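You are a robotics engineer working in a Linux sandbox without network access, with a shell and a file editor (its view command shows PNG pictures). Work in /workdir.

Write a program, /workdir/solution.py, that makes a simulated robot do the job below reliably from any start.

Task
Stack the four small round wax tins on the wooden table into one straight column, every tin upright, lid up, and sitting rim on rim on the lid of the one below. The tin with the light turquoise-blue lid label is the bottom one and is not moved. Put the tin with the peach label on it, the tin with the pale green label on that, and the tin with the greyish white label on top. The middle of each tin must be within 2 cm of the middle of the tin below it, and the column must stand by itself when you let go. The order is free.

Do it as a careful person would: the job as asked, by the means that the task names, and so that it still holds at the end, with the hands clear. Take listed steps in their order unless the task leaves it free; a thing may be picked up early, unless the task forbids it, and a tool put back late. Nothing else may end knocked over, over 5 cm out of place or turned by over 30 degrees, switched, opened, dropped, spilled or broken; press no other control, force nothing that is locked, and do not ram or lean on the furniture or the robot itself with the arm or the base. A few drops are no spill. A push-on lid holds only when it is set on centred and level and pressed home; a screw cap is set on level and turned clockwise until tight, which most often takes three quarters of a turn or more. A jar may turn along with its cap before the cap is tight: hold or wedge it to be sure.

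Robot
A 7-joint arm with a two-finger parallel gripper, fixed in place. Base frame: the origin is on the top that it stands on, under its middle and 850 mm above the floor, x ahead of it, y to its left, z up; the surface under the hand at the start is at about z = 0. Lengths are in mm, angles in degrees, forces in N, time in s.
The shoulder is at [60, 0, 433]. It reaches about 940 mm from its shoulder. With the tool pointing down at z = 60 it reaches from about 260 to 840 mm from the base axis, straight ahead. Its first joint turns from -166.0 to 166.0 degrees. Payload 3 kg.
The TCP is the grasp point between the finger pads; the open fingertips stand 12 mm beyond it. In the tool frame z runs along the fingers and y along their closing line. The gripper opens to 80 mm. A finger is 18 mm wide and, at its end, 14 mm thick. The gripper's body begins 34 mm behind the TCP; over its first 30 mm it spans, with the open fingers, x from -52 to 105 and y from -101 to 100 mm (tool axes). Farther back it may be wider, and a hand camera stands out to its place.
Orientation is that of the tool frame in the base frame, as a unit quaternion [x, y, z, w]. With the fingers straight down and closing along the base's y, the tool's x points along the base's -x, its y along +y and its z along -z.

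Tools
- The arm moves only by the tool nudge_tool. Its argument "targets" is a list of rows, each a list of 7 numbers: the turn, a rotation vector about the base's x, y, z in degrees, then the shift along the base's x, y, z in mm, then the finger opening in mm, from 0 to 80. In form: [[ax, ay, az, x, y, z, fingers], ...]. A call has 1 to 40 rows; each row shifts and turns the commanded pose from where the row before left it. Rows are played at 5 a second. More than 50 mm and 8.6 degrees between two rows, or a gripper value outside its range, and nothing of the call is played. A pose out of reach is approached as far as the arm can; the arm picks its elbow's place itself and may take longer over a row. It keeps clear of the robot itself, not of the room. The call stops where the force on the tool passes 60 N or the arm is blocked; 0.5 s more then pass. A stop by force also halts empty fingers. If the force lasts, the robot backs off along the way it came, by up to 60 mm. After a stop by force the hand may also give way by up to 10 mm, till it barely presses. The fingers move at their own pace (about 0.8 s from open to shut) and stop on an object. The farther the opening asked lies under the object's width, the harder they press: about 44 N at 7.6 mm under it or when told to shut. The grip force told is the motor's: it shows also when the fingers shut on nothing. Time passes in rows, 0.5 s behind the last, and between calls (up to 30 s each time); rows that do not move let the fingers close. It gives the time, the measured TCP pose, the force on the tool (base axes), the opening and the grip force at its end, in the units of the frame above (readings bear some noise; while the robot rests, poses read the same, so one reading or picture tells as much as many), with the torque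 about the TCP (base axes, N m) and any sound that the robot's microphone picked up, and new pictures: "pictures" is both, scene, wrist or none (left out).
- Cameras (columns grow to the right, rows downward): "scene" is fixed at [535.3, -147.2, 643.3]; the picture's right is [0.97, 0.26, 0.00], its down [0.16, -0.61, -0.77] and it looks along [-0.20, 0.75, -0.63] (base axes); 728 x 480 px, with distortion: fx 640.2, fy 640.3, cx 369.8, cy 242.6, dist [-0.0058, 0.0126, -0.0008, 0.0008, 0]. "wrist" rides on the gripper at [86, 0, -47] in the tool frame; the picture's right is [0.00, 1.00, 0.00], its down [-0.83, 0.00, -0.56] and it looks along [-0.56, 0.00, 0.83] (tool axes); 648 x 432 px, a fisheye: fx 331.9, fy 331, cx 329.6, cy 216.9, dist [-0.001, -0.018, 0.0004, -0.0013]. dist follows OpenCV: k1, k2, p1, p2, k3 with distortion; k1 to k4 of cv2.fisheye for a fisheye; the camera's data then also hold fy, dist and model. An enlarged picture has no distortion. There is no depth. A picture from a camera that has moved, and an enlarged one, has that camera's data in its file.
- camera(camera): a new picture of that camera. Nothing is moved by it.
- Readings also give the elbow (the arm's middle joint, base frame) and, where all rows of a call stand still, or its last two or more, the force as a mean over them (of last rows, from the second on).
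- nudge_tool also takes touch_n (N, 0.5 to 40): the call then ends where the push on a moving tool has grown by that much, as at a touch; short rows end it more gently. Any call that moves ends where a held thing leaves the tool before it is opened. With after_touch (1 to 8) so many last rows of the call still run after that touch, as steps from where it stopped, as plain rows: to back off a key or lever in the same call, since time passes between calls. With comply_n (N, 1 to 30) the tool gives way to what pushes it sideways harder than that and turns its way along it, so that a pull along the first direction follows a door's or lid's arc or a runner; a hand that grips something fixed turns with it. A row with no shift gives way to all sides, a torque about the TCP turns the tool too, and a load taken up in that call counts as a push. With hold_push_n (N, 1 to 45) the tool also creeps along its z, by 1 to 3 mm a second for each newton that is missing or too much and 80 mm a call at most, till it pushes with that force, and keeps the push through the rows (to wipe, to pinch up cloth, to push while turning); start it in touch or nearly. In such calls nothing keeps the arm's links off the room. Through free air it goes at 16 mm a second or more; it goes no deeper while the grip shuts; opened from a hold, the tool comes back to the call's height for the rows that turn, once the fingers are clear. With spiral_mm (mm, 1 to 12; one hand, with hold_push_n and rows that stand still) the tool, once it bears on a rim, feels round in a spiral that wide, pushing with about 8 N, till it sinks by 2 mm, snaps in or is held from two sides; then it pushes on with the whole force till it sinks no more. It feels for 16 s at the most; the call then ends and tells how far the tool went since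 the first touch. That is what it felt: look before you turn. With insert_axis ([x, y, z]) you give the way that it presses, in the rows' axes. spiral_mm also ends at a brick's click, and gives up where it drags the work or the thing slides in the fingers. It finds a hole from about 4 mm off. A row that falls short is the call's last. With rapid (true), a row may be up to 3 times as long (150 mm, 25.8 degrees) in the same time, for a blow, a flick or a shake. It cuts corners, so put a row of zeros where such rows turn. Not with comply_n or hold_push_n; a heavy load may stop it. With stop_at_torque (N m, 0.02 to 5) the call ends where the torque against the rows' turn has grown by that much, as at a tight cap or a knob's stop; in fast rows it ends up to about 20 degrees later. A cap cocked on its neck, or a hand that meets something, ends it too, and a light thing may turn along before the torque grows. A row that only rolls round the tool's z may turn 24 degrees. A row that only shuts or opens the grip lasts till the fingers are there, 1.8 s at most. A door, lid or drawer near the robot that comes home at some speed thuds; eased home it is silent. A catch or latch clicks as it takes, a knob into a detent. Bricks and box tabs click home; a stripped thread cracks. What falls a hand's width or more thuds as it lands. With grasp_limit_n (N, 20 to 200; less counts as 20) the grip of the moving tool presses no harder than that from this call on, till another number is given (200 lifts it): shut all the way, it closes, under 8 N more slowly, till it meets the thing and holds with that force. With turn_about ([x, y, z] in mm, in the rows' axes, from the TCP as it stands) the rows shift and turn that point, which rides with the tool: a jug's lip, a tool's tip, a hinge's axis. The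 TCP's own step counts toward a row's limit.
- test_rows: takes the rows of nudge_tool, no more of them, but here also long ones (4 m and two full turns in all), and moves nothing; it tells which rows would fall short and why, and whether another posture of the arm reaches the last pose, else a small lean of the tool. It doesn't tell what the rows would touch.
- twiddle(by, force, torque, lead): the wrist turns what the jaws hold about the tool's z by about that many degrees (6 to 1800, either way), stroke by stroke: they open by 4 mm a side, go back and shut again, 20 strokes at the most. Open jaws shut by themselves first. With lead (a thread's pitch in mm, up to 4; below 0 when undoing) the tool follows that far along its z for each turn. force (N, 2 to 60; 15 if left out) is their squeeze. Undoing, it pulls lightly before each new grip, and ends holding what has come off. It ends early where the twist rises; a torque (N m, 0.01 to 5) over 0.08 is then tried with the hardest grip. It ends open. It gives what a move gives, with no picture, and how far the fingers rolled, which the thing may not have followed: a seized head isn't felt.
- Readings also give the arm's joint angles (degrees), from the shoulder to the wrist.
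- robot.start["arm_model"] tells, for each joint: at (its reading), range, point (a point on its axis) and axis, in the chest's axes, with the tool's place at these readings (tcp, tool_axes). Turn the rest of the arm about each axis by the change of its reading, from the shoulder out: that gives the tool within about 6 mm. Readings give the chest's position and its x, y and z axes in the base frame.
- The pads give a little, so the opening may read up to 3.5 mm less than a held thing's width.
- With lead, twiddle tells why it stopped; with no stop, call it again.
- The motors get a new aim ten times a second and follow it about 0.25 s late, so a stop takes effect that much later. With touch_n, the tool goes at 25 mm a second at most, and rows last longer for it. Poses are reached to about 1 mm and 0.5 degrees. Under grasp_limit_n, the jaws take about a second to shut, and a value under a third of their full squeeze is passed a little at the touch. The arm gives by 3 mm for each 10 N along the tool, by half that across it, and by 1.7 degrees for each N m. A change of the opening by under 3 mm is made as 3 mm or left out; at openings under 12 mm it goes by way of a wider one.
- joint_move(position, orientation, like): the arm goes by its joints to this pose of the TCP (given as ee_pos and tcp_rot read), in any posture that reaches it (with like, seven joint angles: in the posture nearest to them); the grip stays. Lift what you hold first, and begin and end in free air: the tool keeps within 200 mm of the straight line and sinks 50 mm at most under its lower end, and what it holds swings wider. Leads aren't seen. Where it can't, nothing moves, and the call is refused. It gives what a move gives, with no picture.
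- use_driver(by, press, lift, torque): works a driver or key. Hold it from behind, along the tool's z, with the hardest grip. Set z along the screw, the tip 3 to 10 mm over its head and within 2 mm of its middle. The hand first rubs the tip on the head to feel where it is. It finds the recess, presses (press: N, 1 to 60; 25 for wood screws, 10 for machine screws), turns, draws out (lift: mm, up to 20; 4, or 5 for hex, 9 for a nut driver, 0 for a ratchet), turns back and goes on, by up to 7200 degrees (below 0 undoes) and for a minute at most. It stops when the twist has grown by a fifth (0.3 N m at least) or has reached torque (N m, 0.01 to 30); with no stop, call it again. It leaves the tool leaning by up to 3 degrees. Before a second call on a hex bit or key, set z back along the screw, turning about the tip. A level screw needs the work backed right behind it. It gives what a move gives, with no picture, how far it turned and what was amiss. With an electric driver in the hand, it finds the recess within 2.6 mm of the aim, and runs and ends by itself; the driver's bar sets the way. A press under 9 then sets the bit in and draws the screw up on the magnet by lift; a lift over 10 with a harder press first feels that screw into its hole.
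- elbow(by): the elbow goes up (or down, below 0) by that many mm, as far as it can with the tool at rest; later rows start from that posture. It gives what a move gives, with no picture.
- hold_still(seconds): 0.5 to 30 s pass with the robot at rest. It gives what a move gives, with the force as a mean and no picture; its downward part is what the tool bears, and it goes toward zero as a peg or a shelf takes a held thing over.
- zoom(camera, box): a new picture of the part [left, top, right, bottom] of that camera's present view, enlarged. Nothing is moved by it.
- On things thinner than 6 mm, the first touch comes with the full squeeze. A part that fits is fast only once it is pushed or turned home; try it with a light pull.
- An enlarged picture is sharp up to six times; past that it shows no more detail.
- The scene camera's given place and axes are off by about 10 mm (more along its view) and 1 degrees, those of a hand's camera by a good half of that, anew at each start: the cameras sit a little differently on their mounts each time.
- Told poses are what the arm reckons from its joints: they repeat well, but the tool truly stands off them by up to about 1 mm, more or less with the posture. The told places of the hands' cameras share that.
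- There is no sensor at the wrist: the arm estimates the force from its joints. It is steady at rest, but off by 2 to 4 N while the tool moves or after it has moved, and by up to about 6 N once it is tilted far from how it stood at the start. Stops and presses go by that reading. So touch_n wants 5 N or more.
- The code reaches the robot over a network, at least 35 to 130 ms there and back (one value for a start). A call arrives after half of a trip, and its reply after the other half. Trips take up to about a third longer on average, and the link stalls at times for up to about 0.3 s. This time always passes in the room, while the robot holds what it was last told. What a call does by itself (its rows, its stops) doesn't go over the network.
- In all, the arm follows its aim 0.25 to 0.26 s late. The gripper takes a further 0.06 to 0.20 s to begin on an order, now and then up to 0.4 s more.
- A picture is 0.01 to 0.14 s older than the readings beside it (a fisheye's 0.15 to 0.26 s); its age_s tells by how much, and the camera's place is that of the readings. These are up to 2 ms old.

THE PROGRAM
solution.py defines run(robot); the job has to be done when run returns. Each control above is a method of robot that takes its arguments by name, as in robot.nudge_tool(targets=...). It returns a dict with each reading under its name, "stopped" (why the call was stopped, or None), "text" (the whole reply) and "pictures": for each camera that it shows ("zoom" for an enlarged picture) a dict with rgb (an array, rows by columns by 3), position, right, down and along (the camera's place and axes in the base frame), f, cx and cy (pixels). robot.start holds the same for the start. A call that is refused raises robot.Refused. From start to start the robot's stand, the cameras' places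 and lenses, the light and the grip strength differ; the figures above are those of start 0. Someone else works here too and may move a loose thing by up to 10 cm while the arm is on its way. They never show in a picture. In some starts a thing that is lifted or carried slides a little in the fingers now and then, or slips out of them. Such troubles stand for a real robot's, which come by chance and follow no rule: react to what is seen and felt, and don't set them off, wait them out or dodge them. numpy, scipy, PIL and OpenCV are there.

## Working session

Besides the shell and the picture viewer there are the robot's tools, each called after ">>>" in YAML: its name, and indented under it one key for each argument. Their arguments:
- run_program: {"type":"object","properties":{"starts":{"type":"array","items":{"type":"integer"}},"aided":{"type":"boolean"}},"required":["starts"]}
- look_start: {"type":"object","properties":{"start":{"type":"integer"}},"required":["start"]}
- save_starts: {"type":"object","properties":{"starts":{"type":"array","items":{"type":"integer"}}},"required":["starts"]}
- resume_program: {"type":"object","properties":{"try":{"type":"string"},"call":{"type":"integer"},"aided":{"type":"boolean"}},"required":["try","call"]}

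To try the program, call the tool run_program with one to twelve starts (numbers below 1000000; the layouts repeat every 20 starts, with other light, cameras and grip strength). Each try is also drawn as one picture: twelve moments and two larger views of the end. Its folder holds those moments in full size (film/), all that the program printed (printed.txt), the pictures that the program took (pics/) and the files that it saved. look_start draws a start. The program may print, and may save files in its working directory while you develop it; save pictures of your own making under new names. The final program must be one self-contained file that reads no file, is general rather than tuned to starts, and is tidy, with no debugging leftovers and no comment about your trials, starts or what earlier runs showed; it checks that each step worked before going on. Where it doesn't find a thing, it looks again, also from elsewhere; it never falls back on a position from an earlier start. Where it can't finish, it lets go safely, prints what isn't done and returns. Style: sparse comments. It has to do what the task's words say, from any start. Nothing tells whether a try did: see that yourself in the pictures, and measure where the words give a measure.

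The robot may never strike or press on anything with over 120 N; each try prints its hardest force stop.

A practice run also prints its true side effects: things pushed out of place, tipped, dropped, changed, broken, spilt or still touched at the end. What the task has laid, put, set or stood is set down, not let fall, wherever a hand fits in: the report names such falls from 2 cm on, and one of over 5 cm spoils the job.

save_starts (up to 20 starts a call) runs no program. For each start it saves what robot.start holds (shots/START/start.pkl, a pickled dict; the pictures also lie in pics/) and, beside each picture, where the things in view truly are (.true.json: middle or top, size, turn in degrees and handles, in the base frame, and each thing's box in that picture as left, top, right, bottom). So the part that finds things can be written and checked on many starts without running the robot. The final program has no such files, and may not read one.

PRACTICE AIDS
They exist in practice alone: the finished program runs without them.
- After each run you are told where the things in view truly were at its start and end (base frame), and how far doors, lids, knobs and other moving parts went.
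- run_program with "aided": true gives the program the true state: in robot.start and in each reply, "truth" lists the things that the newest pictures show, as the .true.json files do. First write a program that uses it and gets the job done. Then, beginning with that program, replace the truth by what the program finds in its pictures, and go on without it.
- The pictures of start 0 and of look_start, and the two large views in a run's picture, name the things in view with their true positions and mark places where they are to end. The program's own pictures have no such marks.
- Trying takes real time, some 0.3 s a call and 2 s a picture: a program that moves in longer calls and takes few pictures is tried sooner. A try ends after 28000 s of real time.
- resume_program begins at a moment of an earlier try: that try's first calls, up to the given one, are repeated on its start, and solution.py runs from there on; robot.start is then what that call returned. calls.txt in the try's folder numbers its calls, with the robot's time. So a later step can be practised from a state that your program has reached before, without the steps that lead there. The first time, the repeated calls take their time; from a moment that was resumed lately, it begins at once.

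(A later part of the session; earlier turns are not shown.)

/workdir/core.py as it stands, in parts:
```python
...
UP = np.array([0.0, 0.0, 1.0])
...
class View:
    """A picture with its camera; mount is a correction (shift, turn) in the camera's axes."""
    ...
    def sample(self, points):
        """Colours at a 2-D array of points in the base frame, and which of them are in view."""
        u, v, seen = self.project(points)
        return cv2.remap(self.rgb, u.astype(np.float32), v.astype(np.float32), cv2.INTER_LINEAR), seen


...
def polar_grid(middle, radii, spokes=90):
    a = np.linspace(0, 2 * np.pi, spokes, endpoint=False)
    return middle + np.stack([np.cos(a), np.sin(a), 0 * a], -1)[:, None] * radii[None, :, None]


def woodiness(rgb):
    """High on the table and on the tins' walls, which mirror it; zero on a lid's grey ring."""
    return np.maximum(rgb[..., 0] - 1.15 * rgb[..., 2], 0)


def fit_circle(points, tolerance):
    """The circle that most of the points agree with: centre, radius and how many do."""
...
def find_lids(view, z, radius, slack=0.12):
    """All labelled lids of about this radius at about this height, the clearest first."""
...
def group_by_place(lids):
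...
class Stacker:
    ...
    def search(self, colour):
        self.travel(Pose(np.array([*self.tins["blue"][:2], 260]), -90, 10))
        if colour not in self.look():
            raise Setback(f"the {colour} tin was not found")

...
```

View /tmp/m.png

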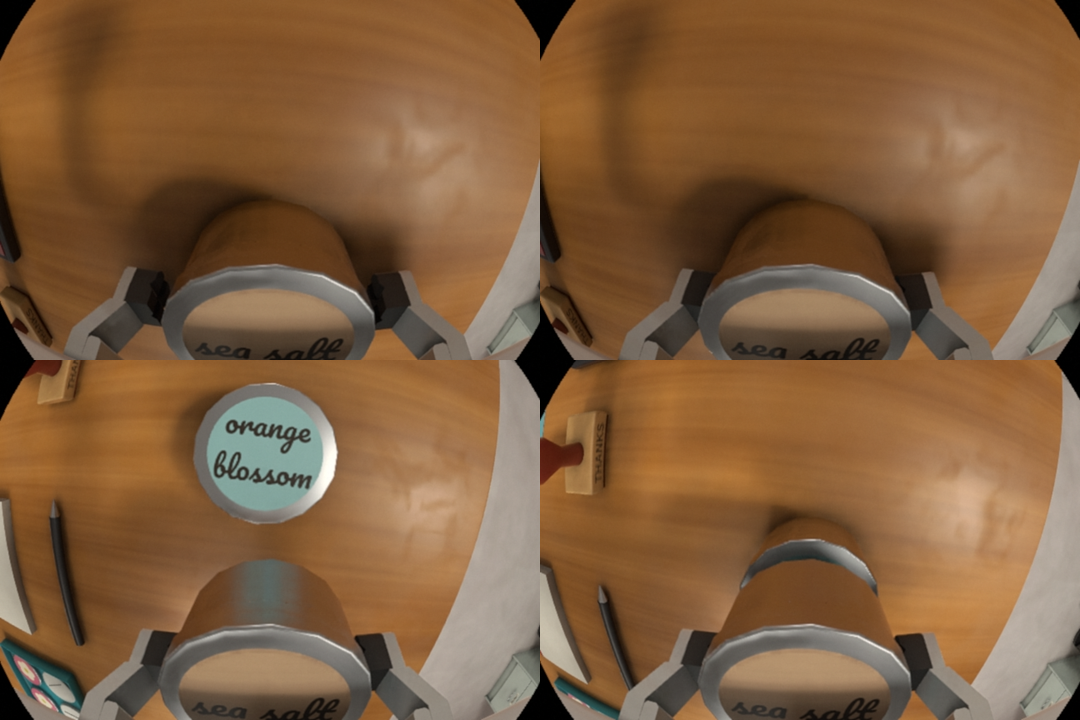

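>>> run_program:
  starts: [0,1,2,3,4,5,6,7,10,16,18,19]
  aided: true

```text
start 0: the program ran to its end; ended at 104 s after 57 calls; force stops 0; side effects: none; picture: runs/007_start0/film.png
truly, at the start (base frame, mm): candle tin middle [644.0, 546.0, 21.0], turned -49.0 degrees; candle tin middle [510.0, 471.0, 21.0], turned -49.0 degrees; candle tin middle [416.0, 351.0, 21.0], turned -49.0 degrees; candle tin middle [297.0, 289.0, 21.0], turned -49.0 degrees; pin back middle [87.0, 419.0, 7.0], turned -49.0 degrees; badge shell middle [43.0, 471.0, 7.0], turned -49.0 degrees; badge parts tray middle [91.0, 468.0, 9.0], turned -49.0 degrees; pin back middle [140.0, 465.0, 7.0], turned -19.0 degrees; badge shell middle [96.0, 517.0, 7.0], turned -49.0 degrees; brass eyelet middle [-32.0, 378.0, 6.0], turned -49.0 degrees; brass eyelet middle [-55.0, 406.0, 6.0], turned -49.0 degrees; eyelet tray middle [-57.0, 380.0, 6.0], turned -49.0 degrees; brass eyelet middle [-59.0, 355.0, 6.0], turned -49.0 degrees; brass eyelet middle [-83.0, 382.0, 6.0], turned -49.0 degrees; gift tag middle [27.0, 281.0, 0.0], its own corners [[33.0, 221.0, 0.0], [86.0, 266.0, 0.0], [21.0, 342.0, 0.0], [-32.0, 297.0, 0.0]], 100% lying open; badge press ram middle [-106.0, 668.0, 107.0], slid to -0.0 (shut 0.0, open 48.0)
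truly, at the end (base frame, mm): candle tin middle [513.0, 471.0, 63.0], turned -47.0 degrees; candle tin middle [510.0, 471.0, 21.0], turned -49.0 degrees; candle tin middle [513.0, 469.0, 105.0], turned -47.0 degrees; candle tin middle [512.0, 470.0, 147.0], turned -54.0 degrees; thanks stamp middle [452.0, 631.0, 34.0], turned 41.0 degrees; fine liner middle [321.0, 521.0, 5.0], turned 41.0 degrees; open ink pad middle [535.0, 703.0, 6.0], turned 41.0 degrees; note pad middle [230.0, 613.0, 6.0], turned 41.0 degrees; plain card middle [420.0, 776.0, 0.0], its own corners [[398.0, 688.0, 0.0], [511.0, 784.0, 0.0], [442.0, 864.0, 0.0], [330.0, 768.0, 0.0]], 100% lying open
truly, parts that move: badge press ram slides from 0 (shut) to 48 (open) mm: -0 at the start, -0 to -0 on the way, -0 at the end; embosser crank turns from 0 (shut) to 1440 (open) degrees: 0 at the start, 0 to 0 on the way, 0 at the end; stamps drawer slides from 0 (shut) to 336 (open) mm: 0 at the start, 0 to 0 on the way, 0 at the end

start 1: the program crashed; ended at 22 s after 10 calls; force stops 0; side effects: none; picture: runs/007_start1/film.png
truly, at the start (base frame, mm): candle tin middle [559.0, 634.0, 17.0], turned -42.0 degrees; candle tin middle [437.0, 542.0, 17.0], turned -42.0 degrees; candle tin middle [360.0, 410.0, 17.0], turned -42.0 degrees; candle tin middle [252.0, 332.0, 17.0], turned -42.0 degrees; fine liner middle [243.0, 566.0, 1.0], turned 48.0 degrees; thanks stamp middle [357.0, 693.0, 30.0], turned 48.0 degrees; pin back middle [72.0, 485.0, 3.0], turned -12.0 degrees; note pad middle [141.0, 644.0, 2.0], turned 48.0 degrees; pin back middle [25.0, 433.0, 3.0], turned -42.0 degrees; badge parts tray middle [23.0, 481.0, 5.0], turned -42.0 degrees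; badge shell middle [21.0, 530.0, 3.0], turned -42.0 degrees; badge shell middle [-26.0, 478.0, 3.0], turned -42.0 degrees; open ink pad middle [430.0, 775.0, 2.0], turned 48.0 degrees; embosser crank middle [205.0, 868.0, 71.0], turned to 0.0 degrees (shut 0.0, open 1440.0); plain card middle [306.0, 831.0, -4.0], its own corners [[297.0, 741.0, -4.0], [395.0, 852.0, -4.0], [316.0, 922.0, -4.0], [218.0, 811.0, -4.0]], 100% lying open; gift tag middle [-15.0, 288.0, -4.0], its own corners [[-1.0, 228.0, -4.0], [46.0, 281.0, -4.0], [-29.0, 347.0, -4.0], [-75.0, 295.0, -4.0]], 100% lying open
truly, at the end (base frame, mm): candle tin middle [559.0, 634.0, 17.0], turned -42.0 degrees; candle tin middle [437.0, 542.0, 17.0], turned -42.0 degrees; candle tin middle [360.0, 410.0, 17.0], turned -42.0 degrees; candle tin middle [252.0, 332.0, 17.0], turned -42.0 degrees; thanks stamp middle [357.0, 693.0, 30.0], turned 48.0 degrees; open ink pad middle [430.0, 775.0, 2.0], turned 48.0 degrees; fine liner middle [243.0, 566.0, 1.0], turned 48.0 degrees; plain card middle [306.0, 831.0, -4.0], its own corners [[297.0, 741.0, -4.0], [395.0, 852.0, -4.0], [316.0, 922.0, -4.0], [218.0, 811.0, -4.0]], 100% lying open; note pad middle [141.0, 644.0, 2.0], turned 48.0 degrees; flower picture middle [525.0, 905.0, -4.0], its own corners [[515.0, 815.0, -4.0], [613.0, 925.0, -4.0], [535.0, 995.0, -4.0], [437.0, 884.0, -4.0]], 99% lying open; embosser crank middle [205.0, 868.0, 71.0], turned to 0.0 degrees (shut 0.0, open 1440.0); plain card middle [419.0, 959.0, -4.0], its own corners [[409.0, 868.0, -4.0], [507.0, 979.0, -4.0], [429.0, 1049.0, -4.0], [331.0, 938.0, -4.0]], 100% lying open; pin back middle [72.0, 485.0, 3.0], turned -12.0 degrees
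truly, parts that move: embosser crank turns from 0 (shut) to 1440 (open) degrees: 0 at the start, 0 to 0 on the way, 0 at the end
Traceback (most recent call last):
  File "solution.py", line 519, in run
    try: _run(W())
         ~~~~^^^^^
  File "solution.py", line 485, in run
    job.survey()
    ~~~~~~~~~~^^
  File "solution.py", line 369, in survey
    self.note(picture)
    ~~~~~~~~~^^^^^^^^^
  File "solution.py", line 385, in note
    colour = self.name(lid)
  File "solution.py", line 375, in name
    return min(ORDER, key=unlikeness)
  File "solution.py", line 373, in unlikeness
    known = self.palette[colour]
            ~~~~~~~~~~~~^^^^^^^^
TypeError: 'NoneType' object is not subscriptable

start 2: the program ran to its end; ended at 107 s after 57 calls; force stops 0; side effects: none; picture: runs/007_start2/film.png
truly, at the start (base frame, mm): candle tin middle [563.0, 572.0, 11.0], turned -42.0 degrees; candle tin middle [440.0, 481.0, 11.0], turned -42.0 degrees; candle tin middle [361.0, 351.0, 11.0], turned -42.0 degrees; candle tin middle [251.0, 275.0, 11.0], turned -42.0 degrees
truly, at the end (base frame, mm): candle tin middle [440.0, 481.0, 53.0], turned -39.0 degrees; candle tin middle [440.0, 481.0, 11.0], turned -42.0 degrees; candle tin middle [442.0, 481.0, 95.0], turned -40.0 degrees; candle tin middle [441.0, 481.0, 137.0], turned -47.0 degrees; thanks stamp middle [362.0, 634.0, 24.0], turned 48.0 degrees; fine liner middle [246.0, 509.0, -4.0], turned 48.0 degrees; open ink pad middle [436.0, 715.0, -3.0], turned 48.0 degrees; note pad middle [145.0, 589.0, -4.0], turned 48.0 degrees; plain card middle [314.0, 773.0, -9.0], its own corners [[302.0, 683.0, -9.0], [402.0, 792.0, -9.0], [325.0, 863.0, -9.0], [225.0, 754.0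, -9.0]], 100% lying open
truly, parts that move: embosser crank turns from 0 (shut) to 1440 (open) degrees: 0 at the start, 0 to 0 on the way, 0 at the end

start 3: the program ran to its end; ended at 44 s after 24 calls; force stops 0; side effects: none; picture: runs/007_start3/film.png
truly, at the start (base frame, mm): candle tin middle [593.0, 576.0, 16.0], turned -46.0 degrees; candle tin middle [465.0, 493.0, 16.0], turned -46.0 degrees; candle tin middle [379.0, 366.0, 16.0], turned -46.0 degrees; candle tin middle [265.0, 297.0, 16.0], turned -46.0 degrees; fine liner middle [274.0, 530.0, 0.0], turned 44.0 degrees; pin back middle [97.0, 462.0, 2.0], turned -16.0 degrees; note pad middle [177.0, 616.0, 1.0], turned 44.0 degrees; badge shell middle [49.0, 510.0, 2.0], turned -46.0 degrees; badge parts tray middle [48.0, 461.0, 4.0], turned -46.0 degrees; pin back middle [47.0, 413.0, 2.0], turned -46.0 degrees; badge shell middle [-1.0, 461.0, 2.0], turned -46.0 degrees; thanks stamp middle [396.0, 649.0, 29.0], turned 44.0 degrees; brass eyelet middle [-69.0, 364.0, 1.0], turned -46.0 degrees; gift tag middle [-3.0, 271.0, -5.0], its own corners [[7.0, 211.0, -5.0], [57.0, 260.0, -5.0], [-14.0, 331.0, -5.0], [-63.0, 282.0, -5.0]], 100% lying open; brass eyelet middle [-94.0, 389.0, 1.0], turned -46.0 degrees; embosser crank middle [256.0, 835.0, 70.0], turned to 0.0 degrees (shut 0.0, open 1440.0)
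truly, at the end (base frame, mm): candle tin middle [594.0, 577.0, 16.0], turned -46.0 degrees; candle tin middle [465.0, 493.0, 16.0], turned -46.0 degrees; candle tin middle [379.0, 366.0, 16.0], turned -46.0 degrees; candle tin middle [265.0, 297.0, 16.0], turned -46.0 degrees; open ink pad middle [475.0, 726.0, 1.0], turned 44.0 degrees; thanks stamp middle [396.0, 649.0, 29.0], turned 44.0 degrees; flower picture middle [578.0, 849.0, -5.0], its own corners [[562.0, 760.0, -5.0], [668.0, 863.0, -5.0], [594.0, 938.0, -5.0], [489.0, 834.0, -5.0]], 99% lying open; fine liner middle [274.0, 530.0, 0.0], turned 44.0 degrees; plain card middle [355.0, 791.0, -5.0], its own corners [[339.0, 702.0, -5.0], [445.0, 805.0, -5.0], [371.0, 880.0, -5.0], [265.0, 777.0, -5.0]], 100% lying open; plain card middle [476.0, 910.0, -5.0], its own corners [[460.0, 821.0, -5.0], [566.0, 924.0, -5.0], [492.0, 999.0, -5.0], [387.0, 896.0, -5.0]], 100% lying open; embosser crank middle [256.0, 835.0, 70.0], turned to 0.0 degrees (shut 0.0, open 1440.0); note pad middle [177.0, 616.0, 1.0], turned 44.0 degrees
truly, parts that move: embosser crank turns from 0 (shut) to 1440 (open) degrees: 0 at the start, 0 to 0 on the way, 0 at the end

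start 4: the program ran to its end; ended at 107 s after 59 calls; force stops 0; side effects: none; picture: runs/007_start4/film.png
truly, at the start (base frame, mm): candle tin middle [536.0, 579.0, 19.0], turned -43.0 degrees; candle tin middle [411.0, 491.0, 19.0], turned -43.0 degrees; candle tin middle [330.0, 361.0, 19.0], turned -43.0 degrees; candle tin middle [219.0, 287.0, 19.0], turned -43.0 degrees; fine liner middle [218.0, 521.0, 3.0], turned 47.0 degrees
truly, at the end (base frame, mm): candle tin middle [412.0, 490.0, 61.0], turned -39.0 degrees; candle tin middle [411.0, 491.0, 19.0], turned -43.0 degrees; candle tin middle [413.0, 494.0, 103.0], turned -37.0 degrees; candle tin middle [412.0, 494.0, 145.0], turned -50.0 degrees; thanks stamp middle [336.0, 644.0, 32.0], turned 47.0 degrees; fine liner middle [218.0, 521.0, 3.0], turned 47.0 degrees; open ink pad middle [411.0, 724.0, 4.0], turned 47.0 degrees; note pad middle [118.0, 602.0, 4.0], turned 47.0 degrees; plain card middle [289.0, 784.0, -2.0], its own corners [[277.0, 694.0, -2.0], [378.0, 802.0, -2.0], [302.0, 874.0, -2.0], [200.0, 766.0, -2.0]], 100% lying open; embosser crank middle [189.0, 824.0, 73.0], turned to 0.0 degrees (shut 0.0, open 1440.0)
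truly, parts that move: embosser crank turns from 0 (shut) to 1440 (open) degrees: 0 at the start, 0 to 0 on the way, 0 at the end

start 5: the program ran to its end; ended at 105 s after 57 calls; force stops 0; side effects: none; picture: runs/007_start5/film.png
truly, at the start (base frame, mm): candle tin middle [16.0, -826.0, 12.0], turned -179.0 degrees; candle tin middle [42.0, -675.0, 12.0], turned -179.0 degrees; candle tin middle [9.0, -526.0, 12.0], turned -179.0 degrees; candle tin middle [36.0, -395.0, 12.0], turned -179.0 degrees; pin back middle [271.0, -385.0, -2.0], turned -149.0 degrees; fine liner middle [201.0, -561.0, -4.0], turned -89.0 degrees; pin back middle [270.0, -315.0, -2.0], turned -179.0 degrees; badge parts tray middle [305.0, -349.0, 0.0], turned -179.0 degrees; badge shell middle [339.0, -383.0, -2.0], turned -179.0 degrees; note pad middle [329.0, -548.0, -3.0], turned -89.0 degrees; badge shell middle [338.0, -313.0, -2.0], turned -179.0 degrees; thanks stamp middle [204.0, -731.0, 25.0], turned -89.0 degrees; gift tag middle [201.0, -181.0, -9.0], its own corners [[150.0, -147.0, -9.0], [151.0, -217.0, -9.0], [251.0, -215.0, -9.0], [250.0, -145.0, -9.0]], 100% lying open; brass eyelet middle [313.0, -196.0, -3.0], turned -179.0 degrees; brass eyelet middle [349.0, -196.0, -3.0], turned -179.0 degrees; eyelet tray middle [331.0, -178.0, -3.0], turned -179.0 degrees
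truly, at the end (base frame, mm): candle tin middle [43.0, -676.0, 54.0], turned -177.0 degrees; candle tin middle [42.0, -675.0, 12.0], turned -179.0 degrees; candle tin middle [43.0, -678.0, 96.0], turned -175.0 degrees; candle tin middle [42.0, -678.0, 138.0], turned -176.0 degrees; thanks stamp middle [204.0, -731.0, 25.0], turned -89.0 degrees; fine liner middle [201.0, -561.0, -4.0], turned -89.0 degrees; open ink pad middle [206.0, -841.0, -3.0], turned -89.0 degrees; note pad middle [329.0, -548.0, -3.0], turned -89.0 degrees; plain card middle [335.0, -798.0, -9.0], its own corners [[281.0, -725.0, -9.0], [284.0, -873.0, -9.0], [389.0, -871.0, -9.0], [386.0, -723.0, -9.0]], 100% lying open; embosser crank middle [435.0, -756.0, 66.0], turned to 0.0 degrees (shut 0.0, open 1440.0)
truly, parts that move: embosser crank turns from 0 (shut) to 1440 (open) degrees: 0 at the start, 0 to 0 on the way, 0 at the end

start 6: the program ran to its end; ended at 108 s after 57 calls; force stops 0; side effects: none; picture: runs/007_start6/film.png
truly, at the start (base frame, mm): candle tin middle [625.0, 552.0, 16.0], turned -47.0 degrees; candle tin middle [495.0, 472.0, 16.0], turned -47.0 degrees; candle tin middle [404.0, 349.0, 16.0], turned -47.0 degrees; candle tin middle [288.0, 283.0, 16.0], turned -47.0 degrees
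truly, at the end (base frame, mm): candle tin middle [496.0, 472.0, 58.0], turned -44.0 degrees; candle tin middle [495.0, 473.0, 16.0], turned -48.0 degrees; candle tin middle [497.0, 473.0, 100.0], turned -45.0 degrees; candle tin middle [496.0, 472.0, 142.0], turned -51.0 degrees; thanks stamp middle [431.0, 631.0, 29.0], turned 43.0 degrees; fine liner middle [304.0, 517.0, 1.0], turned 43.0 degrees; open ink pad middle [512.0, 705.0, 2.0], turned 43.0 degrees; note pad middle [210.0, 605.0, 1.0], turned 43.0 degrees; plain card middle [394.0, 774.0, -5.0], its own corners [[375.0, 685.0, -5.0], [485.0, 785.0, -5.0], [414.0, 863.0, -5.0], [304.0, 763.0, -5.0]], 100% lying open; embosser crank middle [297.0, 821.0, 70.0], turned to 0.0 degrees (shut 0.0, open 1440.0)
truly, parts that move: embosser crank turns from 0 (shut) to 1440 (open) degrees: 0 at the start, 0 to 0 on the way, 0 at the end

start 7: the program ran to its end; ended at 103 s after 57 calls; force stops 0; side effects: none; picture: runs/007_start7/film.png
truly, at the start (base frame, mm): candle tin middle [10.0, -773.0, 18.0], turned -178.0 degrees; candle tin middle [34.0, -622.0, 18.0], turned -178.0 degrees; candle tin middle [-1.0, -473.0, 18.0], turned -178.0 degrees; candle tin middle [24.0, -342.0, 18.0], turned -178.0 degrees
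truly, at the end (base frame, mm): candle tin middle [34.0, -623.0, 60.0], turned -176.0 degrees; candle tin middle [34.0, -622.0, 18.0], turned -178.0 degrees; candle tin middle [33.0, -623.0, 102.0], turned -173.0 degrees; candle tin middle [34.0, -622.0, 144.0], turned -174.0 degrees; thanks stamp middle [196.0, -676.0, 31.0], turned -88.0 degrees; fine liner middle [191.0, -506.0, 2.0], turned -88.0 degrees; open ink pad middle [200.0, -786.0, 3.0], turned -88.0 degrees; note pad middle [320.0, -492.0, 3.0], turned -88.0 degrees; plain card middle [329.0, -741.0, -3.0], its own corners [[274.0, -669.0, -3.0], [279.0, -817.0, -3.0], [384.0, -813.0, -3.0], [379.0, -666.0, -3.0]], 100% lying open
truly, parts that move: embosser crank turns from 0 (shut) to 1440 (open) degrees: 0 at the start, 0 to 0 on the way, 0 at the end

start 10: the program crashed; ended at 22 s after 10 calls; force stops 0; side effects: none; picture: runs/007_start10/film.png
truly, at the start (base frame, mm): candle tin middle [692.0, 567.0, 13.0], turned -50.0 degrees; candle tin middle [558.0, 494.0, 13.0], turned -50.0 degrees; candle tin middle [463.0, 374.0, 13.0], turned -50.0 degrees; candle tin middle [344.0, 313.0, 13.0], turned -50.0 degrees
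truly, at the end (base frame, mm): candle tin middle [692.0, 567.0, 13.0], turned -50.0 degrees; candle tin middle [558.0, 494.0, 13.0], turned -50.0 degrees; candle tin middle [463.0, 374.0, 13.0], turned -50.0 degrees; candle tin middle [344.0, 313.0, 13.0], turned -50.0 degrees; thanks stamp middle [501.0, 655.0, 26.0], turned 40.0 degrees; fine liner middle [370.0, 546.0, -2.0], turned 40.0 degrees; open ink pad middle [585.0, 726.0, -1.0], turned 40.0 degrees; plain card middle [471.0, 799.0, -7.0], its own corners [[448.0, 711.0, -7.0], [561.0, 807.0, -7.0], [493.0, 887.0, -7.0], [380.0, 792.0, -7.0]], 100% lying open; note pad middle [280.0, 638.0, -2.0], turned 40.0 degrees; embosser crank middle [375.0, 850.0, 68.0], turned to 0.0 degrees (shut 0.0, open 1440.0); flower picture middle [698.0, 840.0, -7.0], its own corners [[675.0, 752.0, -7.0], [788.0, 848.0, -7.0], [720.0, 928.0, -7.0], [607.0, 833.0, -7.0]], 99% lying open; pin back middle [188.0, 490.0, -1.0], turned -20.0 degrees
truly, parts that move: embosser crank turns from 0 (shut) to 1440 (open) degrees: 0 at the start, 0 to 0 on the way, 0 at the end
Traceback (most recent call last):
  File "solution.py", line 519, in run
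    try: _run(W())
         ~~~~^^^^^
  File "solution.py", line 485, in run
    job.survey()
    ~~~~~~~~~~^^
  File "solution.py", line 369, in survey
    self.note(picture)
    ~~~~~~~~~^^^^^^^^^
  File "solution.py", line 385, in note
    colour = self.name(lid)
  File "solution.py", line 375, in name
    return min(ORDER, key=unlikeness)
  File "solution.py", line 373, in unlikeness
    known = self.palette[colour]
            ~~~~~~~~~~~~^^^^^^^^
TypeError: 'NoneType' object is not subscriptable

start 16: the program ran to its end; ended at 101 s after 57 calls; force stops 0; side effects: none; picture: runs/007_start16/film.png
truly, at the start (base frame, mm): candle tin middle [577.0, 660.0, 12.0], turned -40.0 degrees; candle tin middle [458.0, 564.0, 12.0], turned -40.0 degrees; candle tin middle [385.0, 430.0, 12.0], turned -40.0 degrees; candle tin middle [279.0, 349.0, 12.0], turned -40.0 degrees
truly, at the end (base frame, mm): candle tin middle [458.0, 565.0, 54.0], turned -37.0 degrees; candle tin middle [458.0, 564.0, 12.0], turned -40.0 degrees; candle tin middle [459.0, 565.0, 96.0], turned -38.0 degrees; candle tin middle [458.0, 565.0, 138.0], turned -43.0 degrees; thanks stamp middle [373.0, 713.0, 25.0], turned 50.0 degrees; fine liner middle [263.0, 582.0, -3.0], turned 50.0 degrees; open ink pad middle [443.0, 797.0, -2.0], turned 50.0 degrees; note pad middle [158.0, 657.0, -3.0], turned 50.0 degrees; plain card middle [318.0, 849.0, -8.0], its own corners [[311.0, 759.0, -8.0], [405.0, 873.0, -8.0], [325.0, 940.0, -8.0], [230.0, 826.0, -8.0]], 100% lying open; embosser crank middle [215.0, 883.0, 67.0], turned to 0.0 degrees (shut 0.0, open 1440.0)
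truly, parts that move: embosser crank turns from 0 (shut) to 1440 (open) degrees: 0 at the start, 0 to 0 on the way, 0 at the end

start 18: the program ran to its end; ended at 67 s after 37 calls; force stops 0; side effects: none; picture: runs/007_start18/film.png
truly, at the start (base frame, mm): candle tin middle [550.0, 680.0, 16.0], turned -39.0 degrees; candle tin middle [433.0, 581.0, 16.0], turned -39.0 degrees; candle tin middle [363.0, 446.0, 16.0], turned -39.0 degrees; candle tin middle [258.0, 363.0, 16.0], turned -39.0 degrees
truly, at the end (base frame, mm): candle tin middle [434.0, 581.0, 58.0], turned -36.0 degrees; candle tin middle [433.0, 581.0, 16.0], turned -39.0 degrees; candle tin middle [366.0, 440.0, 16.0], turned -34.0 degrees; candle tin middle [258.0, 363.0, 16.0], turned -39.0 degrees; fine liner middle [238.0, 596.0, 1.0], turned 51.0 degrees; thanks stamp middle [346.0, 728.0, 29.0], turned 51.0 degrees; pin back middle [71.0, 506.0, 2.0], turned -9.0 degrees; note pad middle [132.0, 669.0, 1.0], turned 51.0 degrees; pin back middle [27.0, 452.0, 2.0], turned -39.0 degrees; badge parts tray middle [22.0, 500.0, 4.0], turned -39.0 degrees; open ink pad middle [414.0, 814.0, 2.0], turned 51.0 degrees; badge shell middle [-26.0, 494.0, 2.0], turned -39.0 degrees; gift tag middle [-6.0, 305.0, -4.0], its own corners [[11.0, 246.0, -4.0], [55.0, 301.0, -4.0], [-23.0, 364.0, -4.0], [-67.0, 309.0, -4.0]], 100% lying open
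truly, parts that move: embosser crank turns from 0 (shut) to 1440 (open) degrees: 0 at the start, 0 to 0 on the way, 0 at the end

start 19: the program ran to its end; ended at 96 s after 54 calls; force stops 0; side effects: none; picture: runs/007_start19/film.png
truly, at the start (base frame, mm): candle tin middle [523.0, 613.0, 15.0], turned -41.0 degrees; candle tin middle [402.0, 519.0, 15.0], turned -41.0 degrees; candle tin middle [326.0, 387.0, 15.0], turned -41.0 degrees; candle tin middle [218.0, 308.0, 15.0], turned -41.0 degrees; fine liner middle [208.0, 542.0, 0.0], turned 49.0 degrees; pin back middle [37.0, 459.0, 1.0], turned -11.0 degrees; note pad middle [104.0, 619.0, 0.0], turned 49.0 degrees; badge shell middle [-15.0, 504.0, 1.0], turned -41.0 degrees; badge parts tray middle [-12.0, 455.0, 3.0], turned -41.0 degrees; pin back middle [-9.0, 407.0, 1.0], turned -41.0 degrees; badge shell middle [-61.0, 451.0, 1.0], turned -41.0 degrees; thanks stamp middle [320.0, 670.0, 28.0], turned 49.0 degrees; embosser crank middle [166.0, 844.0, 70.0], turned to 0.0 degrees (shut 0.0, open 1440.0); brass eyelet middle [-121.0, 349.0, 1.0], turned -41.0 degrees; embosser folder middle [-20.0, 818.0, 47.0], turned to -0.0 degrees (shut 0.0, open 100.0); gift tag middle [-48.0, 261.0, -5.0], its own corners [[-34.0, 202.0, -5.0], [12.0, 255.0, -5.0], [-63.0, 321.0, -5.0], [-109.0, 268.0, -5.0]], 100% lying open
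truly, at the end (base frame, mm): candle tin middle [401.0, 519.0, 57.0], turned -40.0 degrees; candle tin middle [402.0, 519.0, 15.0], turned -41.0 degrees; candle tin middle [400.0, 518.0, 99.0], turned -41.0 degrees; candle tin middle [218.0, 309.0, 15.0], turned -42.0 degrees; fine liner middle [208.0, 542.0, 0.0], turned 49.0 degrees; pin back middle [37.0, 459.0, 1.0], turned -11.0 degrees; pin back middle [-9.0, 407.0, 1.0], turned -41.0 degrees; badge parts tray middle [-12.0, 455.0, 3.0], turned -41.0 degrees; gift tag middle [-48.0, 261.0, -5.0], its own corners [[-34.0, 202.0, -5.0], [12.0, 255.0, -5.0], [-63.0, 321.0, -5.0], [-109.0, 268.0, -5.0]], 100% lying open; badge shell middle [-15.0, 504.0, 1.0], turned -41.0 degrees; badge shell middle [-61.0, 451.0, 1.0], turned -41.0 degrees; note pad middle [104.0, 619.0, 0.0], turned 49.0 degrees; brass eyelet middle [-121.0, 349.0, 1.0], turned -41.0 degrees; gift tag middle [-114.0, 186.0, -5.0], its own corners [[-99.0, 127.0, -5.0], [-53.0, 180.0, -5.0], [-129.0, 245.0, -5.0], [-175.0, 193.0, -5.0]], 100% lying open; brass eyelet middle [-145.0, 321.0, 1.0], turned -41.0 degrees; thanks stamp middle [320.0, 670.0, 28.0], turned 49.0 degrees
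truly, parts that move: embosser crank turns from 0 (shut) to 1440 (open) degrees: 0 at the start, 0 to 0 on the way, 0 at the end; embosser folder turns from 0 (shut) to 100 (open) degrees: -0 at the start, -0 to -0 on the way, -0 at the end
```

```bash
cd /workdir; grep calib runs/007_*/trace.txt | cut -c10-130; for s in 3 18 19; do echo == $s; grep -B4 -A2 SETBACK runs/007_start$s/trace.txt | cut -c1-420; done
cat > t3.py <<'E'
import pickle,glob,sys
from core import *
np.set_printoptions(precision=2,suppress=True,linewidth=170)
for p in sorted(glob.glob('runs/007_*/log.pkl')):
    L=pickle.load(open(p,'rb'))
    lids=[]
    for i in (2,4,6,8,10): lids+=find_lids(View(L[i][2]['pictures']['wrist']),42,33,0.2)
    G=sorted(group_by_place(lids),key=lambda g:np.hypot(*g[0].centre[:2]))
    print(p[9:17],*[f"{np.median([l.hue for l in g],0)}+-{np.ptp([l.hue for l in g],axis=0).max():.2f}" for g in G])
E
python t3.py
```

```text
start0/trace.txt:calib [5, 5, 5, 3] [ 1.88  2.08  4.79 -0.47 -0.53  0.  ] 41.602194002787634 32.97967523805845
start1/trace.txt:calib [4, 4, 3, 3, 2, 1, 1, 1] [-9.59 -9.44  5.25  0.29  0.11 -0.15] 38.928529485602205 32.9562794583380
start10/trace.txt:calib [5, 5, 4, 4] [-0.64 -0.21  0.46  0.36 -0.33  0.21] 34.0441018766108 33.37240826829862
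start16/trace.txt:calib [5, 5, 5, 4] [-5.52 -5.94 -9.17  0.04  1.05  0.34] 32.897862509704815 32.945669842639084
start18/trace.txt:calib [5, 5, 5, 4] [-0.32 -5.38 -3.23 -0.62 -0.05 -0.65] 37.74970965882298 32.742166877284305
start19/trace.txt:calib [5, 5, 3, 3] [-3.23  0.64  8.16  0.23 -0.29  0.09] 36.182241349392875 33.211786829440534
start2/trace.txt:calib [5, 5, 5, 4] [ 1.97  1.34 -8.31 -0.18 -0.09 -0.55] 31.48270653546433 32.94347803571237
start3/trace.txt:calib [5, 5, 4, 4] [4.23 1.69 7.96 0.04 0.25 0.05] 38.127924766140794 33.40917466066496
start4/trace.txt:calib [5, 5, 5, 4] [  3.74   0.71 -17.5   -0.38  -0.45  -0.6 ] 39.33535152276843 33.02820743250666
start5/trace.txt:calib [5, 5, 5, 3] [-4.37  0.99 -9.03  0.29 -0.3   0.23] 30.486921338615694 33.27847646189052
start6/trace.txt:calib [5, 5, 5, 4] [ -5.45  -1.71 -12.7   -0.4    0.67   0.24] 35.82202433764026 33.340366568273545
start7/trace.txt:calib [5, 5, 5, 3] [-2.73  0.71  6.94 -0.04  0.07 -0.21] 38.00405738949594 32.987687100049826
== 3
#18 t=36.8 n=2 p=[593.1, 573.7, 19.9] F=[0.4, 1.9, -0.6] w=66.0/42.3 q=[36, 78, 16, 61, -27, 29, -167]  
#19 t=37.5 n=1 p=[593.1, 573.7, 19.9] F=[0.5, 1.8, -0.7] w=66.0/42.2 q=[36, 78, 16, 61, -27, 29, -167]  
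   TRUE [([594.0, 576.0, 16.0], 0), ([465.0, 493.0, 16.0], 0), ([379.0, 366.0, 16.0], 0), ([265.0, 297.0, 16.0], 0)]
#20 t=39.1 n=14 p=[590.7, 572.0, 90.2] F=[-0.9, 2.0, -1.7] w=0.0/31.3 q=[35, 66, 16, 72, -26, 30, -167] stopped in row 5: the held thing left the tool; the commanded pose is now the measured one {'stopped in row 5': 'the held thing left the tool; the commanded pose is now the measured one'}
SETBACK the peach tin slipped out of the fingers
#21 t=39.9 n=1 p=[590.7, 572.5, 90.4] F=[-1.2, 0.9, 0.1] w=0.0/31.5 q=[35, 66, 16, 72, -26, 30, -167]  
   TRUE [([594.0, 577.0, 16.0], 0), ([465.0, 493.0, 16.0], 0), ([379.0, 366.0, 16.0], 0), ([265.0, 297.0, 16.0], 0)]
== 18
#31 t=59.7 n=2 p=[361.8, 444.2, 20.2] F=[-0.7, -1.0, 2.4] w=65.9/41.1 q=[25, 53, 24, 116, -97, 22, -74]  
#32 t=60.5 n=1 p=[361.8, 444.2, 20.2] F=[-0.5, -0.8, 2.4] w=65.9/40.7 q=[25, 53, 24, 116, -97, 22, -74]  
   TRUE [([434.0, 581.0, 58.0], 0), ([433.0, 581.0, 16.0], 0), ([363.0, 445.0, 16.0], 0), ([258.0, 363.0, 16.0], 0)]
#33 t=62.2 n=10 p=[361.5, 444.3, 125.0] F=[-0.9, 0.1, 1.0] w=16.0/0.0 q=[18, 38, 32, 127, -80, 23, -87] stopped in row 5: the held thing left the tool; the commanded pose is now the measured one {'stopped in row 5': 'the held thing left the tool; the commanded pose is now the measured one'}
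SETBACK the green tin slipped out of the fingers
#34 t=63.0 n=1 p=[362.0, 444.3, 124.7] F=[-1.1, 0.2, 0.5] w=0.0/31.3 q=[18, 38, 32, 127, -80, 23, -87]  
   TRUE [([434.0, 581.0, 58.0], 0), ([433.0, 581.0, 16.0], 0), ([366.0, 440.0, 16.0], 0), ([258.0, 363.0, 16.0], 0)]
== 19
#48 t=89.2 n=2 p=[218.8, 308.3, 19.1] F=[0.8, 0.7, 3.1] w=65.7/35.4 q=[78, 39, -10, 143, 10, 18, -18]  
#49 t=90.0 n=1 p=[218.7, 308.3, 19.1] F=[0.7, 0.7, 3.0] w=65.7/36.8 q=[78, 39, -10, 143, 10, 18, -18]  
   TRUE [([401.0, 519.0, 57.0], 0), ([402.0, 519.0, 15.0], 0), ([400.0, 518.0, 99.0], 0), ([218.0, 308.0, 15.0], 0)]
#50 t=91.5 n=23 p=[218.2, 308.5, 114.0] F=[-1.5, -0.7, 0.4] w=49.0/0.1 q=[85, 21, -18, 150, 6, 29, -16] stopped in row 5: the held thing left the tool; the commanded pose is now the measured one {'stopped in row 5': 'the held thing left the tool; the commanded pose is now the measured one'}
SETBACK the arm was stopped: stopped in row 5: the held thing left the tool; the commanded pose is now the measured one
#51 t=92.3 n=1 p=[218.3, 308.5, 113.9] F=[-1.5, -0.6, 0.5] w=0.0/28.2 q=[85, 21, -18, 150, 6, 29, -16]  
   TRUE [([401.0, 519.0, 57.0], 0), ([402.0, 519.0, 15.0], 0), ([400.0, 518.0, 99.0], 0), ([218.0, 309.0, 15.0], 0)]
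start0/l [0.   0.02]+-0.02 [-0.16 -0.11]+-0.02 [-0.25  0.02]+-0.01 [ 0.19 -0.15]+-0.02
start1/l [-0.05 -0.07]+-0.00 [-0.05 -0.07]+-0.00 [-0.26 -0.19]+-0.00 [-0.27 -0.21]+-0.02 [-0.32 -0.02]+-0.00 [-0.33 -0.02]+-0.02 [ 0.14 -0.37]+-0.03 [ 0.14 -0.36]+-0.05
start10/ [0. 0.]+-0.08 [-0.17 -0.03]+-0.01 [-0.24  0.12]+-0.02 [ 0.22 -0.11]+-0.03
start16/ [-0.03 -0.02]+-0.02 [-0.22 -0.16]+-0.02 [-0.3  -0.01]+-0.02 [ 0.16 -0.24]+-0.04
start18/ [ 0.04 -0.05]+-0.04 [-0.13 -0.21]+-0.02 [-0.22 -0.07]+-0.02 [ 0.27 -0.24]+-0.03
start19/ [0.01 0.03]+-0.00 [-0.15 -0.09]+-0.01 [-0.22  0.05]+-0.01 [ 0.18 -0.14]+-0.02
start2/l [-0.03 -0.07]+-0.01 [-0.21 -0.19]+-0.02 [-0.27 -0.03]+-0.01 [ 0.15 -0.29]+-0.03
start3/l [0.02 0.08]+-0.00 [-0.16 -0.04]+-0.02 [-0.23  0.11]+-0.01 [ 0.21 -0.14]+-0.03
start4/l [0.05 0.  ]+-0.00 [-0.14 -0.12]+-0.02 [-0.22  0.04]+-0.02 [ 0.24 -0.24]+-0.04
start5/l [0.04 0.06]+-0.01 [-0.16 -0.1 ]+-0.02 [-0.25  0.05]+-0.02 [ 0.27 -0.11]+-0.02
start6/l [-0.09  0.  ]+-0.04 [-0.3  -0.14]+-0.02 [-0.39  0.02]+-0.02 [ 0.11 -0.22]+-0.04
start7/l [ 0.05 -0.02]+-0.00 [-0.14 -0.15]+-0.02 [-0.2   0.02]+-0.02 [ 0.23 -0.26]+-0.03
```

```bash
cd /workdir; cat > t4.py <<'E'
import pickle,glob,sys,re
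from core import *
np.set_printoptions(precision=1,suppress=True,linewidth=170)
def trace(view,centre,radius):
    for _ in range(3):
        radii = radius * np.linspace(0.8, 1.25, 61)
        grid = polar_grid(centre, radii)
        rgb, seen = view.sample(grid)
        rise = ndimage.gaussian_filter1d(woodiness(rgb), 3, axis=1, order=1, mode="nearest")
        usable = seen.all(1) & (rise.max(1) > 0.8)
        if usable.sum() < 15: return None
        edge = grid[np.arange(len(grid)), rise.argmax(1)][usable]
        shift, radius, count = fit_circle((edge - centre)[:, :2], 0.035 * radius)
        centre = centre + [*shift, 0]
    return centre,radius,count
for p in sorted(glob.glob('runs/007_*/log.pkl')):
    L=pickle.load(open(p,'rb'))
    m=re.search(r'calib \[.*?\] \[(.*?)\] (\S+) (\S+)',open(p.replace('log.pkl','trace.txt')).read())
    mount=np.array(m[1].split(),float);R=float(m[3])
    out=[]
    for i,(n,k,r) in enumerate(L):
        if 'wrist' in r['pictures'] and 60<r['width']<70:
            P=np.array(r['ee_pos']);Q=Rotation.from_quat(r['tcp_rot'])
            t=min((t for t in r['truth'] if t['name']=='candle tin'),key=lambda t:np.linalg.norm(t['centre']-P))
            top=np.array(t['centre'])+21*UP
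            ahead=np.cross(UP,Q.apply([0,1,0]))
            v=View(r['pictures']['wrist'],mount)
            c,rad,cnt=trace(v,P+16*UP,R)
            c=v.position+(c-v.position)*R/rad
            out.append(f"{(top-P)@ahead:.0f},{(top-P)[2]:.0f},t{t['tilt']}|{(c-P)@ahead:.1f},{(c-P)[2]:.1f},{cnt}")
    print(p[9:17],*out,sep='  ')
E
python t4.py
```

```text
start0/l  1,19,t1|-0.7,18.3,38  1,19,t1|-0.1,18.6,27  1,19,t1|-0.8,18.5,35  2,17,t0|0.5,17.4,41  1,17,t0|0.2,17.0,29  2,18,t0|0.2,17.3,33  1,19,t0|-0.5,18.4,36  1,19,t0|-0.4,18.1,25  1,18,t0|-0.1,18.2,21
start1/l
start10/
start16/  1,14,t0|0.1,12.8,41  2,14,t0|0.3,12.8,40  1,14,t0|-0.4,12.4,40  1,19,t1|-0.9,17.9,44  1,19,t1|-0.9,17.4,32  0,20,t1|-0.2,18.2,35  2,18,t0|0.3,17.0,44  2,18,t0|0.2,16.5,26  2,18,t0|0.2,16.5,41
start18/  1,12,t0|-0.7,12.0,39  1,12,t0|-1.1,11.9,33  0,13,t0|-1.2,12.0,36  1,17,t0|0.0,16.9,44
start19/  0,18,t0|-0.7,18.3,25  1,19,t0|-1.2,18.2,19  1,19,t0|-0.9,18.5,21  -1,17,t0|-2.2,17.7,26  -0,18,t0|-1.0,18.7,22  -1,18,t0|-2.4,17.6,21  0,17,t0|-1.6,17.2,29
start2/l  1,19,t0|-1.1,18.7,50  0,20,t0|-1.4,18.3,40  1,20,t1|-1.3,18.7,45  1,19,t0|-0.7,18.5,47  1,19,t1|-0.9,18.7,37  1,20,t0|-0.3,18.8,41  -1,16,t0|-1.6,15.0,44  -0,16,t0|-1.4,14.6,29  -0,16,t0|-0.9,15.1,40
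start3/l  2,17,t0|-0.2,17.2,33
start4/l  1,19,t0|0.0,18.1,56  1,19,t0|-0.2,17.9,45  1,20,t0|-0.1,18.0,50  0,19,t0|-0.7,17.7,56  2,18,t9|-5.7,17.3,31  2,18,t10|7.1,20.7,22  1,17,t0|-0.6,14.8,47  1,17,t0|-0.1,15.7,37  1,16,t0|-0.0,15.1,45
start5/l  -0,18,t0|-0.8,14.7,43  0,18,t0|-1.0,14.7,33  -0,17,t0|-1.0,14.4,43  2,21,t0|-0.4,18.4,46  1,21,t0|-0.2,18.3,37  1,21,t0|-0.3,18.2,34  2,22,t0|-0.6,19.0,45  2,22,t0|0.2,19.4,33  2,22,t0|-0.5,18.7,33
start6/l  2,20,t1|-2.1,18.5,50  1,20,t0|-1.9,18.3,35  2,20,t1|-2.2,18.1,45  3,20,t2|-0.2,18.0,49  4,20,t2|0.2,18.6,31  4,20,t2|-0.4,17.8,34  1,20,t1|-1.3,18.9,45  2,21,t1|-1.4,18.1,22  2,21,t1|-1.2,18.5,38
start7/l  3,18,t0|0.6,17.2,38  2,18,t0|0.5,17.1,29  2,18,t0|0.4,17.1,32  2,19,t0|-0.0,17.9,36  1,18,t0|0.1,18.1,25  2,19,t0|0.3,17.8,30  0,18,t0|-1.0,17.1,39  1,18,t0|12.9,41.8,19  1,18,t0|-1.0,16.7,27
```

```bash
cd /workdir; cat > held.py <<'E'
from core import *
LABEL_SHARE=0.8
def fit_gripped_lid(view, guess, across, radius):
    """Centre, normal and tip of the half-seen lid between the fingers, which close along across."""
    ahead = np.cross(UP, across)
    bearings = np.radians(np.arange(-84, 85, 6))[:, None]

    def contrast(trials, gap):
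        forward, up, tip, aside = trials.T[:, :, None, None]
        front = np.cos(np.radians(tip)) * ahead + np.sin(np.radians(tip)) * UP
        spokes = np.cos(bearings) * front + np.sin(bearings) * across
        centres = guess + forward * ahead + up * UP + aside * across
        total = 0
        for edge in (radius, LABEL_SHARE * radius):
            inner, seen = view.sample(centres + (edge - gap) * spokes)
            outer, _ = view.sample(centres + (edge + gap) * spokes)
            step = np.log((outer + 15) / (inner + 15))
            change = np.ptp(step, axis=2) + 0.3 * np.abs(step.mean(2))
            total = total + (seen * change / (change + 0.25)).mean(1) / 2
        return total

    def lattice(*ticks):
        return np.stack(np.meshgrid(*ticks), -1).reshape(-1, len(ticks))

    shifts = np.arange(-15, 15.1, 1.5)
    trials = lattice(shifts, shifts, np.arange(-36, 37, 3), [0])
    for scale, gap in ((1.0, 1.8), (0.6, 1.3), (0.4, 1.0), (0.25, 0.8), (0, 0.8)):
        scores = contrast(trials, gap)
        best = trials[np.argsort(-scores)[:20]]
        trials = (best[:, None] + scale * lattice(*[[-1, 0, 1]] * 4) * [1, 1, 2, 1]).reshape(-1, 4)
    forward, up, tip, aside = best[0]
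    return guess + forward * ahead + up * UP+aside*across, tip, scores.max()
E
cat > t4.py <<'E'
import pickle,glob,sys,re,time
from held import *
np.set_printoptions(precision=1,suppress=True,linewidth=170)
t0=time.time();N=0
for p in sorted(glob.glob('runs/007_*/log.pkl')):
    L=pickle.load(open(p,'rb'))
    m=re.search(r'calib \[.*?\] \[(.*?)\] (\S+) (\S+)',open(p.replace('log.pkl','trace.txt')).read())
    mount=np.array(m[1].split(),float);R=float(m[3])
    out=[]
    for i,(n,k,r) in enumerate(L):
        if 'wrist' in r['pictures'] and 60<r['width']<70:
            P=np.array(r['ee_pos']);Q=Rotation.from_quat(r['tcp_rot'])
            t=min((t for t in r['truth'] if t['name']=='candle tin'),key=lambda t:np.linalg.norm(t['centre']-P))
            top=np.array(t['centre'])+21*UP
            ahead=np.cross(UP,Q.apply([0,1,0]))
            v=View(r['pictures']['wrist'],mount)
            c,tip,sc=fit_gripped_lid(v,P+16*UP,Q.apply([0,1,0]),R);N+=1
            mid=c-21*(np.cos(np.radians(tip))*UP-np.sin(np.radians(tip))*ahead)
            e=mid-t['centre']
            out.append(f"{e@ahead:.0f},{e[2]:.0f},t{t['tilt']}/{tip:.0f},{sc*100:.0f}")
    print(p[9:17],*out,sep='  ')
print((time.time()-t0)/N)
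E
python t4.py
```

```text
start0/l  -2,1,t1/-1,63  -2,1,t1/-1,60  -2,1,t1/-2,62  -3,1,t0/-2,59  -3,0,t0/-3,55  -3,1,t0/-2,55  -2,0,t0/-2,54  21,3,t0/19,47  20,6,t0/15,49
start1/l
start10/
start16/  -2,-2,t0/-2,69  -2,-1,t0/-0,67  -0,-3,t0/4,68  -3,-1,t1/-2,59  -5,1,t1/-4,55  -3,-0,t1/-3,56  17,3,t0/14,49  21,5,t0/16,48  21,5,t0/17,48
start18/  -2,-1,t0/-0,70  -0,-0,t0/4,67  1,-2,t0/6,68  -1,1,t0/-1,59
start19/  -1,1,t0/-1,62  -2,1,t0/-1,59  -2,1,t0/-2,61  19,2,t0/18,51  19,1,t0/17,48  22,4,t0/20,48  -2,2,t0/-1,57
start2/l  -3,0,t0/-2,65  -2,-1,t0/-1,61  -3,-0,t1/-2,64  -2,1,t0/-1,59  -2,1,t1/-1,54  -3,0,t0/-2,55  -5,3,t0/-9,59  11,16,t0/0,49  15,7,t0/12,52
start3/l  -3,1,t0/-1,65
start4/l  -2,0,t0/-2,66  -2,1,t0/-2,62  -1,-1,t0/-1,65  -2,-1,t0/-1,59  -4,-0,t9/5,51  -4,-0,t10/6,51  -4,-0,t0/-4,59  16,10,t0/13,51  14,8,t0/12,55
start5/l  0,-3,t0/2,69  0,-3,t0/4,64  -2,-2,t0/-2,68  -3,-2,t0/-2,59  -3,-2,t0/-1,55  -3,-3,t0/-1,56  20,-1,t0/21,52  21,-2,t0/24,49  21,-1,t0/24,50
start6/l  -5,-1,t1/-2,67  -5,-0,t0/-4,63  -5,-2,t1/-2,65  18,3,t2/17,56  -5,-1,t2/-1,55  -5,-1,t2/-1,57  -7,12,t1/-20,53  24,1,t1/26,49  0,-10,t1/-40,50
start7/l  -3,0,t0/-2,66  -2,1,t0/-2,63  -2,1,t0/-2,65  18,1,t0/18,53  -3,1,t0/-2,53  -3,1,t0/-2,54  14,8,t0/6,55  18,2,t0/18,45  8,14,t0/-9,49
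0.18934438705444337
```

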